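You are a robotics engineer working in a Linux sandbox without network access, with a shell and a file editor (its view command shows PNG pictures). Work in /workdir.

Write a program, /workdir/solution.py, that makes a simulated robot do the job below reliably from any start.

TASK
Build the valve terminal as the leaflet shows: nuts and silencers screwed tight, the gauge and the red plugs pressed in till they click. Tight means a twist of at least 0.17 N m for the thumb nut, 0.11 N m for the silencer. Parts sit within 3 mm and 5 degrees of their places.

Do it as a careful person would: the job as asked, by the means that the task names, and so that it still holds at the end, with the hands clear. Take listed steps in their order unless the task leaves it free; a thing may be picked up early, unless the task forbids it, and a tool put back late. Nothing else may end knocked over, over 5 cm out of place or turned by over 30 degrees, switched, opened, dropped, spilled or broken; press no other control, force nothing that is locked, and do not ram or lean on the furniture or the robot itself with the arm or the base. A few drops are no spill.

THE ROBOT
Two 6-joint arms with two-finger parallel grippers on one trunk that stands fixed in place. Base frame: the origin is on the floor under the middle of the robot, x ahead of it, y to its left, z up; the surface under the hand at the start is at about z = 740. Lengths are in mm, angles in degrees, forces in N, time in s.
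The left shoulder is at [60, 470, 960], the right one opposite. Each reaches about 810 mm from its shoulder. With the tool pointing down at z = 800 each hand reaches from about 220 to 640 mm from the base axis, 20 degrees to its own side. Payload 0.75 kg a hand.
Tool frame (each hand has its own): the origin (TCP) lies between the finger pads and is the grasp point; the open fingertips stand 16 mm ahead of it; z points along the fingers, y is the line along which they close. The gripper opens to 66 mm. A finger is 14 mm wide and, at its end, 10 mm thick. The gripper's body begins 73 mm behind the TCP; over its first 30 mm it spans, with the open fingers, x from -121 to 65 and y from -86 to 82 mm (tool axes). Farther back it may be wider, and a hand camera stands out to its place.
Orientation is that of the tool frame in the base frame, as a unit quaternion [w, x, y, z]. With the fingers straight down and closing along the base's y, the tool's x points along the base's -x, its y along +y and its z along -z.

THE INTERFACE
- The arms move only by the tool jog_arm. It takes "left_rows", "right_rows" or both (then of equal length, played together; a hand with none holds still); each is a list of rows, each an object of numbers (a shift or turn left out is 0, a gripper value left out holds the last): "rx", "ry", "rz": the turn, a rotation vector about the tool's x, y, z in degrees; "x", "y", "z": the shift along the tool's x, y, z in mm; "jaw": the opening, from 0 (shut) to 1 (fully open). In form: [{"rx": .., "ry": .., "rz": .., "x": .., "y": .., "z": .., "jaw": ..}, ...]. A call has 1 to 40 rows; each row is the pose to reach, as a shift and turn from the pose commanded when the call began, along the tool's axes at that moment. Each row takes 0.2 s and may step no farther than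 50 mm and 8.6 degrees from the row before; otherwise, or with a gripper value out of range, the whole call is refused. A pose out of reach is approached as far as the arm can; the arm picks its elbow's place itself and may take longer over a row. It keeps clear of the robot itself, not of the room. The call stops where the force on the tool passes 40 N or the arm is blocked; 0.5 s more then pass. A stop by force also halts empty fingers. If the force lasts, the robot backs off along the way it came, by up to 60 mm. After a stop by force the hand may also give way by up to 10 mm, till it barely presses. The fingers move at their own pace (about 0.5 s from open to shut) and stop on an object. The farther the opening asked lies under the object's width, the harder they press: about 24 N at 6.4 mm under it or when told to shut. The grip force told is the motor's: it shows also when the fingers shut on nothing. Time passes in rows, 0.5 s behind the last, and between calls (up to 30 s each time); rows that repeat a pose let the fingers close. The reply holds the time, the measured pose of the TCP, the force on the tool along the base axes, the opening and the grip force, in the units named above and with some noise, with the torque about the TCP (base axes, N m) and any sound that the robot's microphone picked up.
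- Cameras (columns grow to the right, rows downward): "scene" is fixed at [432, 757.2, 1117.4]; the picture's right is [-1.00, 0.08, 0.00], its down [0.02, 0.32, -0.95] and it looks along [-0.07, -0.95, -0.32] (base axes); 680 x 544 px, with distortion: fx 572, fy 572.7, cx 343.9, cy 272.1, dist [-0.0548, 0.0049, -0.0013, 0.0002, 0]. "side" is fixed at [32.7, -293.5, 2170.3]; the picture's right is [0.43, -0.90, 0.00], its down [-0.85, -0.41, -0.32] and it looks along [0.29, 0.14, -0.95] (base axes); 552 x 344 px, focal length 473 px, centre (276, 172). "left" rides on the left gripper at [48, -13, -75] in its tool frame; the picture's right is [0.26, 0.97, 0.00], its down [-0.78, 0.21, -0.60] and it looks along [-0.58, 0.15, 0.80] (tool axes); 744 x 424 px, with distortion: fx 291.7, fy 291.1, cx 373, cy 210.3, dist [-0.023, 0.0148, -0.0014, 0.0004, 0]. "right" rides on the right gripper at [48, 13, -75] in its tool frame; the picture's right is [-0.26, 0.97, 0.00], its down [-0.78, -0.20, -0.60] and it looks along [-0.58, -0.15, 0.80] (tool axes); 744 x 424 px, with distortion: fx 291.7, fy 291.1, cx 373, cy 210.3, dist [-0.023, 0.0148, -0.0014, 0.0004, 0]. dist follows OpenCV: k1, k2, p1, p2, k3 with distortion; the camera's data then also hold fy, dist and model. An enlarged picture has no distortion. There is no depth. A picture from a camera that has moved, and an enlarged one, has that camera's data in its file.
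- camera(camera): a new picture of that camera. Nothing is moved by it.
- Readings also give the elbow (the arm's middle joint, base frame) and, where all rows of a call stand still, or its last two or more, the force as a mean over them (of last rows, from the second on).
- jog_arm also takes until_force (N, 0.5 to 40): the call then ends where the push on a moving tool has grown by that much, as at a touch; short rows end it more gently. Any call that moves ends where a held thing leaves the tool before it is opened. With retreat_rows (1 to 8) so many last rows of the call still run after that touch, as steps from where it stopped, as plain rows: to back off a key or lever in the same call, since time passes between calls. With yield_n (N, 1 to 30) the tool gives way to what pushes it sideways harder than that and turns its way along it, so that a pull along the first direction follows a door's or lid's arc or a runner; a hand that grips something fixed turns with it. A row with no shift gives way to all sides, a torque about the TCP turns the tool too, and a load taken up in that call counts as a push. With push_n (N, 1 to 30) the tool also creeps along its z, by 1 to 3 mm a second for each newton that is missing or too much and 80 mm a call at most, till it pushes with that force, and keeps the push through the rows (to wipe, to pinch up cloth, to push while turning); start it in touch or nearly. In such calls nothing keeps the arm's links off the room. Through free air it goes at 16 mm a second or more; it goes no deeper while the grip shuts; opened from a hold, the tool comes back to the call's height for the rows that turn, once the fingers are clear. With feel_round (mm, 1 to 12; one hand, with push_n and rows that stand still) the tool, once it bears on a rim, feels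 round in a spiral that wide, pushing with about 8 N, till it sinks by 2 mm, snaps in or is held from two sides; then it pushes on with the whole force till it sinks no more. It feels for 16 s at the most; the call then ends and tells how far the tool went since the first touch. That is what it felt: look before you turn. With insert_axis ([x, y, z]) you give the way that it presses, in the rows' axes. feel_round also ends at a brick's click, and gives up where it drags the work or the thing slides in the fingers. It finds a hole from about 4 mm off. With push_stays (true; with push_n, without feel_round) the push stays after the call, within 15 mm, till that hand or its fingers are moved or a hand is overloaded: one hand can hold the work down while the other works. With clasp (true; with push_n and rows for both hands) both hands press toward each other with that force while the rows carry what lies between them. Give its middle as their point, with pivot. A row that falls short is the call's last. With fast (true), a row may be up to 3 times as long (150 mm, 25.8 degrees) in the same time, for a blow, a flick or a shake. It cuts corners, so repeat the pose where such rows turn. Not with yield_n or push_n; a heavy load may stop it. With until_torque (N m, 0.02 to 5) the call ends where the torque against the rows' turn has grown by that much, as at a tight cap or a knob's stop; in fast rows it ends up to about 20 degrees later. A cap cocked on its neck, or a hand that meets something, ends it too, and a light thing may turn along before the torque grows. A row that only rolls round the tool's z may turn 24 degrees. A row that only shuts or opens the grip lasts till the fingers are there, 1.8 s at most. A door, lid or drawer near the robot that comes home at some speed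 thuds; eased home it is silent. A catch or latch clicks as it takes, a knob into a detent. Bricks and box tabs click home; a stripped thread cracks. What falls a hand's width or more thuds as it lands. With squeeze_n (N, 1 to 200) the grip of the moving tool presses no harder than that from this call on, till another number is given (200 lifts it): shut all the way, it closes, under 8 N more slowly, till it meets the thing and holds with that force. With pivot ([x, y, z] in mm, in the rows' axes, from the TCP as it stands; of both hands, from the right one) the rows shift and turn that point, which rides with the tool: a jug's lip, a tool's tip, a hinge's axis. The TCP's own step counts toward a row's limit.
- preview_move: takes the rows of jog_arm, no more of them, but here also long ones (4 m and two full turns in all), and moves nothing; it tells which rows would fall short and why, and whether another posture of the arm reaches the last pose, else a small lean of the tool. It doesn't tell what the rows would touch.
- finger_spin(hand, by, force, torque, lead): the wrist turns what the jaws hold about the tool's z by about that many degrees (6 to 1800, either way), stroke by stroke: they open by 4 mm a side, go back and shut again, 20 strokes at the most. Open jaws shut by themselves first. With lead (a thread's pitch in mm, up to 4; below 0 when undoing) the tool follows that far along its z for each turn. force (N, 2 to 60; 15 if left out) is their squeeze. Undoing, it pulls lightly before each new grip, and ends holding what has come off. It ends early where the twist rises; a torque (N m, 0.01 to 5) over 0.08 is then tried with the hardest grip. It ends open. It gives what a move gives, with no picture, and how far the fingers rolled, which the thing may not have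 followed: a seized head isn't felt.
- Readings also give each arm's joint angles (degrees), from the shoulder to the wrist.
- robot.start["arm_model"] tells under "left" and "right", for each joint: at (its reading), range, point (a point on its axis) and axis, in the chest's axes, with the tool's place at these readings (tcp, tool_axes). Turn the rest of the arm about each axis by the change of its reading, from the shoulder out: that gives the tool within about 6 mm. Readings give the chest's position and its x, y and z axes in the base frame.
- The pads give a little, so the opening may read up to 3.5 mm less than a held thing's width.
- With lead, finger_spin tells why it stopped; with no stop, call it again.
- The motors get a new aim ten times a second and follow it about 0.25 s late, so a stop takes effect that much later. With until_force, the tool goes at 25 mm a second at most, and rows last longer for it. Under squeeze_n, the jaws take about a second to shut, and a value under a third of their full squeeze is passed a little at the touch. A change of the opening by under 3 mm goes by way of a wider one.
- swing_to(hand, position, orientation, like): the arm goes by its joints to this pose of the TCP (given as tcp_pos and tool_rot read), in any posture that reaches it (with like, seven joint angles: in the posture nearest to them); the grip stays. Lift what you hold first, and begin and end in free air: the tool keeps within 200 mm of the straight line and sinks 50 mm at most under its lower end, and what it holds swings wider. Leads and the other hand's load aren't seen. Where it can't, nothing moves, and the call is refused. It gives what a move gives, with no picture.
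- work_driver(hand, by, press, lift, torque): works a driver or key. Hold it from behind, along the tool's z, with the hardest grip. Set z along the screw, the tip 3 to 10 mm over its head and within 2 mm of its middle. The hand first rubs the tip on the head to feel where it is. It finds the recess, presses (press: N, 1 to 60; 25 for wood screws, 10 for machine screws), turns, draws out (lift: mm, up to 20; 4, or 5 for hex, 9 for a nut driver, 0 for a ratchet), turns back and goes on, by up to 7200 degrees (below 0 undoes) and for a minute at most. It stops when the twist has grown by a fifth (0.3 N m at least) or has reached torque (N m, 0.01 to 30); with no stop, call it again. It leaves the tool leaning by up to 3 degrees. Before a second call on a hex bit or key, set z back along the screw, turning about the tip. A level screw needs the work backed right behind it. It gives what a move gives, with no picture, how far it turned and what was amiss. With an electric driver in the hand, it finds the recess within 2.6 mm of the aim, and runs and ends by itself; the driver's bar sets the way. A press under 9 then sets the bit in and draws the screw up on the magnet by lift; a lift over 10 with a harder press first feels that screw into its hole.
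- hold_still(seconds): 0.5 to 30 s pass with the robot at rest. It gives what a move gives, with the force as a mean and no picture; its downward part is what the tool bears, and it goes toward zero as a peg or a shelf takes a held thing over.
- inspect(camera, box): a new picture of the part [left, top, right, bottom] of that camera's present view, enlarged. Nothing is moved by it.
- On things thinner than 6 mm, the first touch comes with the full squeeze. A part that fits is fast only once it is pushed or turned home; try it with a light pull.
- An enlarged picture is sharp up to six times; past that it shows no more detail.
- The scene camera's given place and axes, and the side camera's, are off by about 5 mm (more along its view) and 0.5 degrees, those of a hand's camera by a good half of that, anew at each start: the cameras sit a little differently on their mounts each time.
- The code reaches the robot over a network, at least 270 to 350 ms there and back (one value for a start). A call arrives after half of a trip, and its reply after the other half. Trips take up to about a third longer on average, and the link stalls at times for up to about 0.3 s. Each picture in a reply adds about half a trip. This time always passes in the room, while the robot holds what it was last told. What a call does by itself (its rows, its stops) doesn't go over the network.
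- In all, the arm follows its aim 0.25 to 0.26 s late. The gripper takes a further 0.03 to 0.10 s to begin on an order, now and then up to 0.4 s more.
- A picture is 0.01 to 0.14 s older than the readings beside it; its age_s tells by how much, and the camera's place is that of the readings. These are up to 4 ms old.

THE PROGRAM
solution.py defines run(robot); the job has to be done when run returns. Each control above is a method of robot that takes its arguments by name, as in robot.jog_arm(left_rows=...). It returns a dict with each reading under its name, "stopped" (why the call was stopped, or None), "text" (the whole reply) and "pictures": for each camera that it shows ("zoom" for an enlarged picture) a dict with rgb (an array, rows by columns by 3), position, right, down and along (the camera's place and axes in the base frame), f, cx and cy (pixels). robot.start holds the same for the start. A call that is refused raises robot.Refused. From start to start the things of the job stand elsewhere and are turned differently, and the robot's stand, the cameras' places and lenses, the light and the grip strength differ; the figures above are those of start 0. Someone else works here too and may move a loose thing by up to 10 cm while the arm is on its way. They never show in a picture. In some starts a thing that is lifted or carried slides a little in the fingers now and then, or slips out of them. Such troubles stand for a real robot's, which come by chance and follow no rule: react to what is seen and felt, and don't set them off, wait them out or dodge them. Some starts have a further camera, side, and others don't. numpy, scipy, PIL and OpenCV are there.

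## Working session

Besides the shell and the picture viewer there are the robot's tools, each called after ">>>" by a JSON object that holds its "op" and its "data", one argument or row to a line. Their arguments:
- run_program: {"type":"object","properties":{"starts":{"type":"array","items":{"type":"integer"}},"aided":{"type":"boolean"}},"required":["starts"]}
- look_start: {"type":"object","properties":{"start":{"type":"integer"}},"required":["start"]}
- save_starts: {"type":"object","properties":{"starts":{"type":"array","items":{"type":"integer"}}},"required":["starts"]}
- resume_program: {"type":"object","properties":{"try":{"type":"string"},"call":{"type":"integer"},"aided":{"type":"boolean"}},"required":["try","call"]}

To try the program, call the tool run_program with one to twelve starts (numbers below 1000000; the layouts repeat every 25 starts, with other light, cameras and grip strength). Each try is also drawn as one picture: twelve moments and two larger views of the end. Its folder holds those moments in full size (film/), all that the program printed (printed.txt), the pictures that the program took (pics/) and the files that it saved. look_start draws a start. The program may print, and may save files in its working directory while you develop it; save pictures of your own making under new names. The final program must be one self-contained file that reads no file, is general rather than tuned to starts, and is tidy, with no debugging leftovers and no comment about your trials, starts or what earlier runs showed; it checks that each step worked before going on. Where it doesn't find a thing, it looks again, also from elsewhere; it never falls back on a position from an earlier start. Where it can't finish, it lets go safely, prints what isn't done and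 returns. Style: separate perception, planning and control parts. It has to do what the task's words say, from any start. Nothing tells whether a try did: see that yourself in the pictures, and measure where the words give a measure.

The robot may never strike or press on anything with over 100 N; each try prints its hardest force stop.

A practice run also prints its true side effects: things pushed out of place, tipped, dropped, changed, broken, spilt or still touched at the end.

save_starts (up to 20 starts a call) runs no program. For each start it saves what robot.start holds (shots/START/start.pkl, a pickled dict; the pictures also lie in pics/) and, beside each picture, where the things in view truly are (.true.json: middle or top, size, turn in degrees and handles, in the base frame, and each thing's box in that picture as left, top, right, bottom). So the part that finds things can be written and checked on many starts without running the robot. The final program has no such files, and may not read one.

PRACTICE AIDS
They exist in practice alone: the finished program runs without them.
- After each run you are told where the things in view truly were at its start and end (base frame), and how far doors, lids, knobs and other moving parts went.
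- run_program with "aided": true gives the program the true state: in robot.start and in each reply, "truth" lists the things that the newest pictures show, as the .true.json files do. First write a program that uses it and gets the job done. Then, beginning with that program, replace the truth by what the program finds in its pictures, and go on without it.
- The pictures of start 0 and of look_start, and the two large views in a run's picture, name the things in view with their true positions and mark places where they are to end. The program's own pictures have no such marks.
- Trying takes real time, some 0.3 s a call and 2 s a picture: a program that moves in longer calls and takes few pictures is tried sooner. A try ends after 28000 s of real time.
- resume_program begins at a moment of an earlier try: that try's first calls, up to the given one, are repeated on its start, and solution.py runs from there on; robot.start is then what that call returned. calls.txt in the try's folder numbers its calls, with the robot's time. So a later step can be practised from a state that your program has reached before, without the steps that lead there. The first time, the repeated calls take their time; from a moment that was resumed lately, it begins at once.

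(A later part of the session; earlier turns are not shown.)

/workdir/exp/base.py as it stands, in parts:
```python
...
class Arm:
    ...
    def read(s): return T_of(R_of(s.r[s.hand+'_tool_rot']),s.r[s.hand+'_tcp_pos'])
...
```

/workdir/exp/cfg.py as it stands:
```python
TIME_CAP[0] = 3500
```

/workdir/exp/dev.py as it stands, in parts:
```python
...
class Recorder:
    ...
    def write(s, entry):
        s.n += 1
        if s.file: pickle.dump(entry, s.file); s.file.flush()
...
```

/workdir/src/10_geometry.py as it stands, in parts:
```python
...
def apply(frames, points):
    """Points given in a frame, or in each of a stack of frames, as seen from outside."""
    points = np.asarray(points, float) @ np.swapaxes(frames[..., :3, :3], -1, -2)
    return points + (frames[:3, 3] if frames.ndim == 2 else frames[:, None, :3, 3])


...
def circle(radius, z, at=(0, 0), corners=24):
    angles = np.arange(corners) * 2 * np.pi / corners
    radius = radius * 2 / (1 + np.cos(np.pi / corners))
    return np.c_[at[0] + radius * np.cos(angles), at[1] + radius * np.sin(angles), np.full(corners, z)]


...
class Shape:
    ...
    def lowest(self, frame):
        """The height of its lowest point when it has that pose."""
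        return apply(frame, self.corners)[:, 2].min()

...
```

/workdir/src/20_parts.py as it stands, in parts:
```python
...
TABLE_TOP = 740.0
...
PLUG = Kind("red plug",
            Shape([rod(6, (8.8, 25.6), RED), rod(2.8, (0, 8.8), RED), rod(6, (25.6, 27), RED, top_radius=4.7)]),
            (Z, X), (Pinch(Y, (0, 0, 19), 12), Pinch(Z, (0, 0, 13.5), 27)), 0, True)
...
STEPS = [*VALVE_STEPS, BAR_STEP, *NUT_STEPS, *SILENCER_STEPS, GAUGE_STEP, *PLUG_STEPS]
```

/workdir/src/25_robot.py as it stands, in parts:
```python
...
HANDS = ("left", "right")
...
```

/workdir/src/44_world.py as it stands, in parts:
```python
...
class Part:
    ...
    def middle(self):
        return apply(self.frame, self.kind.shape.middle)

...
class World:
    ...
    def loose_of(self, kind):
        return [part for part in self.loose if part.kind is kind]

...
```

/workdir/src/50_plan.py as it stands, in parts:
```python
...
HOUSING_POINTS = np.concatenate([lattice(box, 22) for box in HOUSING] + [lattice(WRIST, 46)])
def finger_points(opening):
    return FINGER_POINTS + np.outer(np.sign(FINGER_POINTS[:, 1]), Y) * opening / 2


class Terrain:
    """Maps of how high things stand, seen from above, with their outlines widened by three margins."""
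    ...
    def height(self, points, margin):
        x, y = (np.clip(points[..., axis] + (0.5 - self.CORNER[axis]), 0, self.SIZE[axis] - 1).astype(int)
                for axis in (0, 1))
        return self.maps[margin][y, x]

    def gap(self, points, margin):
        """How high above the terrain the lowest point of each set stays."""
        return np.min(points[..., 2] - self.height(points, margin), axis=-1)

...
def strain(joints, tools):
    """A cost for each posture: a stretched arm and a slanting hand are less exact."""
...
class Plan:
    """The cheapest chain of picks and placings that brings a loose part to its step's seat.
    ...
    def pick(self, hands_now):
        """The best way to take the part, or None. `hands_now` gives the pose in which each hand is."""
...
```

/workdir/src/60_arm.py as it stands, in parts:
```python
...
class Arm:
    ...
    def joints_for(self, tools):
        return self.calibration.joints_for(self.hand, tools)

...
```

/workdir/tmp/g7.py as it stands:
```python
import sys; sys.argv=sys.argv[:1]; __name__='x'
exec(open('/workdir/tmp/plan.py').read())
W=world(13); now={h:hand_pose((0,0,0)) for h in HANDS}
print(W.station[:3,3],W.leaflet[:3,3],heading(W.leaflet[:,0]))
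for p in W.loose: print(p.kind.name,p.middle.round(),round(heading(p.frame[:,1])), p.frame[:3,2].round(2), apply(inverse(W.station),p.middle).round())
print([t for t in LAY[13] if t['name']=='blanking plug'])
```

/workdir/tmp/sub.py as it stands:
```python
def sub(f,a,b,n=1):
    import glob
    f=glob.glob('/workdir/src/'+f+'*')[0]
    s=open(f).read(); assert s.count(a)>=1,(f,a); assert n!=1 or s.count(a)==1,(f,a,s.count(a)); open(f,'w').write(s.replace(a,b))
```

```bash
cd /workdir && cat >> tmp/g7.py <<'EOF'
for s in STEPS[:-1]:
    W.loose.remove(W.loose_of(s.kind)[0]); W.seated[s]=0
plug=W.loose[0]; print(plug.frame.round(2), plug.kind.shape.lowest(plug.frame))
P=Plan(W,plug,STEPS[-1])
print(P.pick(now))
tools=plug.frame@P.grasps
up=tools[:,2,2]<-np.cos(np.radians(58)); lev=np.abs(tools[:,2,1])<0.13
ok=up&lev; print(ok.sum(), np.isfinite(P.onward[:,ok]).sum(1))
T=tools[ok]; op=(P.widths+16)[ok]
hg=P.terrain.gap(apply(T,HOUSING_POINTS),Terrain.WIDE); hn=P.terrain.gap(apply(T,HOUSING_POINTS),Terrain.NEAR)
fg=np.array([P.terrain.gap(apply(t,finger_points(o)),Terrain.TIGHT) for t,o in zip(T,op)])
st=np.array([strain(W.calibration.joints_for(h,T),T) for h in HANDS])
for i in range(len(T)):
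    if fg[i]>-1.5: print(i,T[i,:3,2].round(2),T[i,:3,0].round(2),T[i,2,3].round(1),op[i],'hous',hg[i].round(1),hn[i].round(1),'fing',fg[i].round(1),st[:,i].round(1),P.onward[:,ok][:,i].round(1))
EOF
./py tmp/g7.py | tail -n 80
```

```text
blue valve [505. -73. 763.] -36 [0. 0. 1.] [ 81.  15. -13.]
green valve [381. 137. 763.] -60 [0. 0. 1.] [-43. 225. -13.]
blanking block [345. 217. 757.] 155 [0. 0. 1.] [-79. 305. -19.]
blue valve [651. 183. 763.] 47 [0. 0. 1.] [227. 271. -13.]
orange valve [472. 118. 763.] 115 [0. 0. 1.] [ 48. 206. -13.]
clamp bar [600. -30. 745.] -95 [0. 0. 1.] [176.  58. -31.]
thumb nut [ 636. -350.  749.] 5 [0. 0. 1.] [ 212. -262.  -27.]
silencer [ 654. -499.  762.] 41 [0. 0. 1.] [ 230. -411.  -14.]
red plug [ 495. -142.  754.] 30 [0. 0. 1.] [ 71. -54. -22.]
thumb nut [ 636. -257.  749.] -62 [0. 0. 1.] [ 212. -169.  -27.]
silencer [ 342. -385.  762.] 110 [0. 0. 1.] [ -82. -297.  -14.]
red plug [ 494. -171.  746.] -75 [0.97 0.26 0.  ] [ 70. -83. -30.]
gauge [ 541. -302.  757.] 79 [0. 0. 1.] [ 117. -214.  -19.]
[{'name': 'blanking plug', 'centre': [495.0, -142.0, 754.0], 'size': [12.0, 12.0, 27.0], 'yaw': -150.0, 'tilt': 0, 'foot_top_z': [740.0, 767.0]}, {'name': 'blanking plug', 'centre': [494.0, -171.0, 746.0], 'size': [12.0, 12.0, 27.0], 'yaw': 105.0, 'tilt': 90, 'foot_top_z': [737.0, 755.0], 'box': [170, 131, 180, 138]}]
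[[  -0.      0.26    0.97  480.96]
 [  -0.     -0.97    0.26 -174.49]
 [   1.      0.      0.    746.03]
 [   0.      0.      0.      1.  ]] 740.0
None
300 [145  57]
35 [-0.25 -0.07 -0.97] [ 0.93  0.25 -0.26] 756.7 28 hous 31.4 31.4 fing -1.0 [inf inf] [inf inf]
36 [-0.13 -0.03 -0.99] [ 0.96  0.26 -0.13] 757.0 28 hous 12.7 21.1 fing -0.2 [inf inf] [inf inf]
37 [-0. -0. -1.] [ 0.97  0.26 -0.  ] 757.1 28 hous 8.8 8.8 fing 0.5 [inf inf] [12.9  inf]
38 [ 0.13  0.03 -0.99] [0.96 0.26 0.13] 757.0 28 hous -2.1 -2.1 fing -0.2 [inf 0.3] [inf inf]
51 [ 0.13  0.03 -0.99] [-0.96 -0.26 -0.13] 757.0 28 hous -14.3 -14.3 fing -0.2 [inf  0.] [inf inf]
52 [ 0. -0. -1.] [-0.97 -0.26 -0.  ] 757.1 28 hous -5.1 7.8 fing 0.5 [inf 0.1] [12.8  inf]
53 [-0.13 -0.03 -0.99] [-0.96 -0.26  0.13] 757.0 28 hous 12.7 13.6 fing -0.2 [inf 0.4] [inf inf]
54 [-0.25 -0.07 -0.97] [-0.93 -0.25  0.26] 756.7 28 hous 21.8 21.8 fing -1.0 [inf 1.3] [inf inf]
61 [-0.68 -0.18 -0.71] [ 0.68  0.18 -0.71] 755.2 28 hous 20.2 20.2 fing -1.4 [inf inf] [inf inf]
62 [-0.59 -0.16 -0.79] [ 0.77  0.21 -0.61] 756.3 28 hous 33.9 33.9 fing -1.0 [inf inf] [inf inf]
63 [-0.48 -0.13 -0.87] [ 0.84  0.22 -0.5 ] 757.3 28 hous 47.1 47.1 fing -0.5 [inf inf] [inf inf]
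64 [-0.37 -0.1  -0.92] [ 0.89  0.24 -0.38] 758.0 28 hous 46.0 49.6 fing 0.1 [inf inf] [13.5 13.5]
65 [-0.25 -0.07 -0.97] [ 0.93  0.25 -0.26] 758.6 28 hous 33.2 33.2 fing 0.8 [inf inf] [13.2 13.8]
66 [-0.13 -0.03 -0.99] [ 0.96  0.26 -0.13] 758.9 28 hous 14.6 23.0 fing 1.6 [inf inf] [12.9  inf]
67 [-0. -0. -1.] [ 0.97  0.26 -0.  ] 759.0 28 hous 10.7 10.7 fing 2.4 [inf inf] [12.8  inf]
68 [ 0.13  0.03 -0.99] [0.96 0.26 0.13] 758.9 28 hous -0.2 -0.2 fing 1.6 [inf 0.3] [12.9  inf]
81 [ 0.13  0.03 -0.99] [-0.96 -0.26 -0.13] 758.9 28 hous -12.4 -12.4 fing 1.6 [inf  0.] [12.8  inf]
82 [ 0. -0. -1.] [-0.97 -0.26 -0.  ] 759.0 28 hous -3.2 9.7 fing 2.4 [inf 0.1] [12.6  inf]
83 [-0.13 -0.03 -0.99] [-0.96 -0.26  0.13] 758.9 28 hous 14.6 15.5 fing 1.6 [inf 0.4] [12.8  inf]
84 [-0.25 -0.07 -0.97] [-0.93 -0.25  0.26] 758.6 28 hous 23.7 23.7 fing 0.8 [inf 1.4] [13. inf]
85 [-0.37 -0.1  -0.92] [-0.89 -0.24  0.38] 758.0 28 hous 51.2 51.2 fing 0.1 [inf inf] [13.3  inf]
86 [-0.48 -0.13 -0.87] [-0.84 -0.22  0.5 ] 757.3 28 hous 31.3 31.3 fing -0.5 [inf inf] [inf inf]
87 [-0.59 -0.16 -0.79] [-0.77 -0.21  0.61] 756.3 28 hous 10.9 10.9 fing -1.0 [inf inf] [8.1 8.6]
88 [-0.68 -0.18 -0.71] [-0.68 -0.18  0.71] 755.2 28 hous -9.7 -9.7 fing -1.4 [inf inf] [7.7 4.3]
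90 [-0.77 -0.21 -0.61] [ 0.59  0.16 -0.79] 755.1 28 hous 7.4 7.4 fing -0.5 [inf inf] [7.4 4. ]
91 [-0.68 -0.18 -0.71] [ 0.68  0.18 -0.71] 756.6 28 hous 21.5 21.5 fing -0.1 [inf inf] [inf inf]
92 [-0.59 -0.16 -0.79] [ 0.77  0.21 -0.61] 757.8 28 hous 35.4 35.4 fing 0.5 [inf inf] [14.2 14. ]
93 [-0.48 -0.13 -0.87] [ 0.84  0.22 -0.5 ] 758.9 28 hous 48.8 48.8 fing 1.1 [inf inf] [13.8 13.6]
94 [-0.37 -0.1  -0.92] [ 0.89  0.24 -0.38] 759.8 28 hous 47.8 51.3 fing 1.9 [inf inf] [13.4 13.4]
95 [-0.25 -0.07 -0.97] [ 0.93  0.25 -0.26] 760.4 28 hous 35.0 35.0 fing 2.7 [inf inf] [13.1 13.7]
96 [-0.13 -0.03 -0.99] [ 0.96  0.26 -0.13] 760.8 28 hous 16.4 24.8 fing 3.5 [inf inf] [13. inf]
97 [-0. -0. -1.] [ 0.97  0.26 -0.  ] 760.9 28 hous 12.6 12.6 fing 4.3 [inf inf] [13. inf]
98 [ 0.13  0.03 -0.99] [0.96 0.26 0.13] 760.8 28 hous 1.7 1.7 fing 1.8 [inf 0.3] [13. inf]
111 [ 0.13  0.03 -0.99] [-0.96 -0.26 -0.13] 760.8 28 hous -10.5 -10.5 fing 1.8 [inf  0.] [12.9  inf]
112 [ 0. -0. -1.] [-0.97 -0.26 -0.  ] 760.9 28 hous -1.3 11.6 fing 4.3 [inf 0.1] [12.9  inf]
113 [-0.13 -0.03 -0.99] [-0.96 -0.26  0.13] 760.8 28 hous 16.4 17.4 fing 3.5 [inf 0.4] [12.9  inf]
114 [-0.25 -0.07 -0.97] [-0.93 -0.25  0.26] 760.4 28 hous 25.5 25.5 fing 2.7 [inf 1.4] [13. inf]
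115 [-0.37 -0.1  -0.92] [-0.89 -0.24  0.38] 759.8 28 hous 52.9 52.9 fing 1.9 [inf inf] [13.2  inf]
116 [-0.48 -0.13 -0.87] [-0.84 -0.22  0.5 ] 758.9 28 hous 32.9 32.9 fing 1.1 [inf inf] [13.6  inf]
117 [-0.59 -0.16 -0.79] [-0.77 -0.21  0.61] 757.8 28 hous 12.4 12.4 fing 0.5 [inf inf] [8.3 inf]
118 [-0.68 -0.18 -0.71] [-0.68 -0.18  0.71] 756.6 28 hous -8.3 -8.3 fing -0.1 [inf inf] [7.9 4.5]
119 [-0.77 -0.21 -0.61] [-0.59 -0.16  0.79] 755.1 28 hous -48.4 -34.5 fing -0.5 [inf inf] [7.5 4.2]
120 [-0.77 -0.21 -0.61] [ 0.59  0.16 -0.79] 756.0 28 hous 8.3 8.3 fing 0.4 [inf inf] [7.7 4.4]
121 [-0.68 -0.18 -0.71] [ 0.68  0.18 -0.71] 757.6 28 hous 22.6 22.6 fing 1.0 [inf inf] [14.8 16.6]
122 [-0.59 -0.16 -0.79] [ 0.77  0.21 -0.61] 759.0 28 hous 36.6 36.6 fing 1.7 [inf inf] [14.3 14.1]
123 [-0.48 -0.13 -0.87] [ 0.84  0.22 -0.5 ] 760.2 28 hous 50.1 50.1 fing 2.4 [inf inf] [13.9 13.7]
124 [-0.37 -0.1  -0.92] [ 0.89  0.24 -0.38] 761.2 28 hous 49.2 52.7 fing 3.3 [inf inf] [13.7 13.7]
125 [-0.25 -0.07 -0.97] [ 0.93  0.25 -0.26] 761.9 28 hous 36.5 36.5 fing 4.1 [inf inf] [13.5 14. ]
126 [-0.13 -0.03 -0.99] [ 0.96  0.26 -0.13] 762.3 28 hous 17.9 26.3 fing 5.0 [inf inf] [13.4  inf]
127 [-0. -0. -1.] [ 0.97  0.26 -0.  ] 762.4 28 hous 14.1 14.1 fing 5.8 [inf inf] [13.3  inf]
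128 [ 0.13  0.03 -0.99] [0.96 0.26 0.13] 762.3 28 hous 3.2 3.2 fing 3.3 [inf 0.3] [13.3  inf]
141 [ 0.13  0.03 -0.99] [-0.96 -0.26 -0.13] 762.3 28 hous -9.0 -9.0 fing 3.3 [inf  0.] [13.3  inf]
142 [ 0. -0. -1.] [-0.97 -0.26 -0.  ] 762.4 28 hous 0.2 13.1 fing 5.8 [inf 0.1] [13.2  inf]
143 [-0.13 -0.03 -0.99] [-0.96 -0.26  0.13] 762.3 28 hous 17.9 18.9 fing 5.0 [inf 0.4] [13.2  inf]
144 [-0.25 -0.07 -0.97] [-0.93 -0.25  0.26] 761.9 28 hous 26.9 26.9 fing 4.1 [inf 1.4] [13.3  inf]
145 [-0.37 -0.1  -0.92] [-0.89 -0.24  0.38] 761.2 28 hous 54.3 54.3 fing 3.3 [inf inf] [13.5  inf]
146 [-0.48 -0.13 -0.87] [-0.84 -0.22  0.5 ] 760.2 28 hous 34.2 34.2 fing 2.4 [inf inf] [13.7  inf]
147 [-0.59 -0.16 -0.79] [-0.77 -0.21  0.61] 759.0 28 hous 13.6 13.6 fing 1.7 [inf inf] [8.6 inf]
148 [-0.68 -0.18 -0.71] [-0.68 -0.18  0.71] 757.6 28 hous -21.2 -7.2 fing 1.0 [inf inf] [8.2 4.9]
149 [-0.77 -0.21 -0.61] [-0.59 -0.16  0.79] 756.0 28 hous -47.5 -33.6 fing 0.4 [inf inf] [7.9 4.5]
```

```bash
cd /workdir && python3 - <<'EOF'
s=open('tmp/g7.py').read()
s=s[:s.index("tools=plug.frame@P.grasps")]
s+='''
pl=P.places[P.seats:]; tg=P.to_go[P.seats:]
mid=apply(pl,PLUG.shape.middle[None])[:,0].round()
for m in np.unique(mid,axis=0):
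    sel=(mid==m).all(1); print(m, tg[sel].round(1))
'''
open('tmp/g8.py','w').write(s)
EOF
./py tmp/g8.py | tail -n 16
```

```text
 [  -0.     -0.97    0.26 -174.49]
 [   1.      0.      0.    746.03]
 [   0.      0.      0.      1.  ]] 740.0
None
[339.  97. 746.] [15.5 15.5 12.5 15.4 15.4 15.4 15.4 12.5 12.7 13.2 15.5 15.5]
[339.  97. 754.] [6.1 6.1 6.1 6.1 6.1 6.1 6.1 6.1 6.1 6.1 6.1 6.1]
[339. 142. 746.] [15.5 15.5 12.4 15.4 15.4 12.7 12.4 12.4 12.6 13.2 15.5 15.5]
[339. 142. 754.] [7. 7. 7. 7. 7. 7. 7. 7. 7. 7. 7. 7.]
[384. 187. 746.] [13.2 12.6 12.4 15.4 15.4 12.8 12.4 12.4 12.6 13.  15.5 15.5]
[384. 187. 754.] [8.6 8.6 8.6 8.6 8.6 8.6 8.6 8.6 8.6 8.6 8.6 8.6]
[399.  97. 746.] [12.8 16.8 15.4 15.4 15.4 15.7 16.9 12.7 12.6 12.9 15.5 15.5]
[399.  97. 754.] [8.1 8.1 8.1 8.1 8.1 8.1 8.1 8.1 8.1 8.1 8.1 8.1]
[ 504. -338.  746.] [16.8 16.8 16.9 16.9 16.9 17.  17.2 17.1 17.  16.9 16.9 16.9]
[ 504. -338.  754.] [2.7 2.7 2.7 2.7 2.7 2.7 2.7 2.7 2.7 2.7 2.7 2.7]
[ 519. -278.  746.] [16.8 16.8 16.8 16.9 16.9 17.  17.2 17.4 17.2 16.9 17.3 17.5]
[ 519. -278.  754.] [2.7 2.7 2.7 2.7 2.7 2.7 2.7 2.7 2.7 2.7 2.7 2.7]
```

```bash
cd /workdir && cat > tmp/ed.py <<'EOF'
import sys; sys.path.insert(0,'/workdir/tmp')
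from sub import sub
sub('50','''        for _ in range(4):
            self.onward = np.min(costs + self.to_go[:, None], axis=1)
''','''        for _ in range(self.MOST_STOPS + 1):
            self.onward = np.min(costs + self.to_go[:, None], axis=1)
''')
sub('50','''    STOP_COST = 2.5
''','''    MOST_STOPS = 5
    STOP_COST = 2.5
''')
sub('50','''        """Free poses on the mat, at spots that are handy for the left hand, for the right one and for both."""''','''        """Free poses on the mat, at spots that are handy for the left hand, for the right one and for both.

        A part that has to be stood up also gets spots with room for a slanting hand."""''')
sub('50','''        rests = [rest for rest''','''        rankings = [np.abs(left - 430) + detour, np.abs(right - 430) + detour, np.maximum(left, right)]
        if not self.part.is_upright:
            around = np.concatenate([circle(radius, 0) for radius in (40, 70, 100, 130)])
            clutter = np.mean(self.terrain.height(spots[:, None] + around, Terrain.WIDE) > TABLE_TOP + 8, axis=1)
            rankings += [np.abs(reach - 480) + 1000 * clutter for reach in (left, right)]
        rests = [rest for rest''')
sub('50','''        for awkwardness in (np.abs(left - 430) + detour, np.abs(right - 430) + detour, np.maximum(left, right)):
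''','''        for awkwardness in rankings:
''')
sub('80','''    ATTEMPTS, MOST_STOPS = 12, 4
''','''    ATTEMPTS = 12
''')
sub('80','''range(self.MOST_STOPS + 1)''','''range(Plan.MOST_STOPS + 2)''')
EOF
./py tmp/ed.py; time ./py tmp/g8.py | tail -n 26
```

```text
       [  -0.26,    0.97,   -0.03, -169.14],
       [   0.13,   -0.  ,   -0.99,  758.91],
       [   0.  ,    0.  ,    0.  ,    1.  ]]), opening=np.float64(28.0), grasp=Grasp(tool=array([[ 0.13, -0.  , -0.99, 12.89],
       [-0.  , -1.  ,  0.  , -0.  ],
       [-0.99,  0.  , -0.13, 20.7 ],
       [ 0.  ,  0.  ,  0.  ,  1.  ]]), width=np.int64(12)), cost=np.float64(10.553470921218613))
[339.  97. 746.] [15.5 14.1 12.5 14.  15.4 15.4 15.4 12.4 12.6 13.1 15.5 15.5]
[339.  97. 754.] [6. 6. 6. 6. 6. 6. 6. 6. 6. 6. 6. 6.]
[339. 142. 746.] [15.5 15.5 12.4 15.1 15.4 12.7 12.4 12.4 12.6 13.2 15.5 15.5]
[339. 142. 754.] [7. 7. 7. 7. 7. 7. 7. 7. 7. 7. 7. 7.]
[384. 187. 746.] [13.2 12.6 12.4 15.4 15.4 12.8 12.4 12.4 12.6 13.  15.5 15.5]
[384. 187. 754.] [8.5 8.5 8.5 8.5 8.5 8.5 8.5 8.5 8.5 8.5 8.5 8.5]
[399.  97. 746.] [12.8 16.8 15.4 15.4 15.4 15.7 16.9 12.7 12.6 12.9 15.5 15.5]
[399.  97. 754.] [8.1 8.1 8.1 8.1 8.1 8.1 8.1 8.1 8.1 8.1 8.1 8.1]
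[399. 172. 746.] [13.1 12.6 15.4 15.4 15.4 15.4 12.8 12.4 12.5 12.9 15.5 15.5]
[399. 172. 754.] [8.5 8.5 8.5 8.5 8.5 8.5 8.5 8.5 8.5 8.5 8.5 8.5]
[459. 202. 746.] [13.2 12.7 13.2 15.4 15.4 15.4 15.4 12.7 12.5 12.7 15.5 15.5]
[459. 202. 754.] [8.5 8.5 8.5 8.5 8.5 8.5 8.5 8.5 8.5 8.5 8.5 8.5]
[ 504. -338.  746.] [12.4 12.4 12.4 12.4 12.4  9.7 12.3 12.3  9.8 12.4 12.4 12.4]
[ 504. -338.  754.] [2.7 2.7 2.7 2.7 2.7 2.7 2.7 2.7 2.7 2.7 2.7 2.7]
[ 519. -608.  746.] [12.4  9.7  9.4  9.3 12.3 12.3 12.3 11.4 12.4 12.4 12.4 12.4]
[ 519. -608.  754.] [2.7 2.7 2.7 2.7 2.7 2.7 2.7 2.7 2.7 2.7 2.7 2.7]
[ 519. -278.  746.] [12.4 12.4 12.4 12.4 12.4 12.4 12.3 12.3 12.3 12.4 12.4 12.4]
[ 519. -278.  754.] [2.7 2.7 2.7 2.7 2.7 2.7 2.7 2.7 2.7 2.7 2.7 2.7]
[ 579. -608.  746.] [12.4  9.6  9.4 12.5 12.5 12.5 12.5 12.5 12.5 12.5 12.5 12.4]
[ 579. -608.  754.] [2.8 2.8 2.8 2.8 2.8 2.8 2.8 2.8 2.8 2.8 2.8 2.8]
real	0m13.393s
user	0m12.903s
sys	0m0.530s
```

```bash
cd /workdir && ./mk exp/cfg.py && (timeout 570 ./py tmp/mock.py 2 0.0 "TROUBLE" > tmp/m2.txt 2>&1 & timeout 570 ./py tmp/mock.py 13 0.0 "TROUBLE" > tmp/m13.txt 2>&1; wait; tail -n 6 tmp/m2.txt tmp/m13.txt)
```

```text
==> tmp/m2.txt <==
The valve terminal is built.
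2038.9628554873038 dict_values([0, np.float64(0.00024021460595030262), np.float64(1.61014075761301e-05), np.float64(3.905213027156013e-05)])

==> tmp/m13.txt <==
Trouble with the clamp bar over the studs: the clamp bar does not show in the fingers.
[0 775] TROUBLE the clamp bar over the studs the clamp bar does not show in the fingers
The valve terminal is built.
2201.5875116051106 dict_values([0, np.float64(7.21730375300162e-05), np.float64(0.000118948541988178), np.float64(4.155731304180676e-05)])
```

```bash
cd /workdir && rm -rf src_3 && cp -r src src_3; df -h /workdir | tail -1; du -sh runs
```

```text
/dev/vda        252G  6.9G   75G   9% /
4.6G	runs
```

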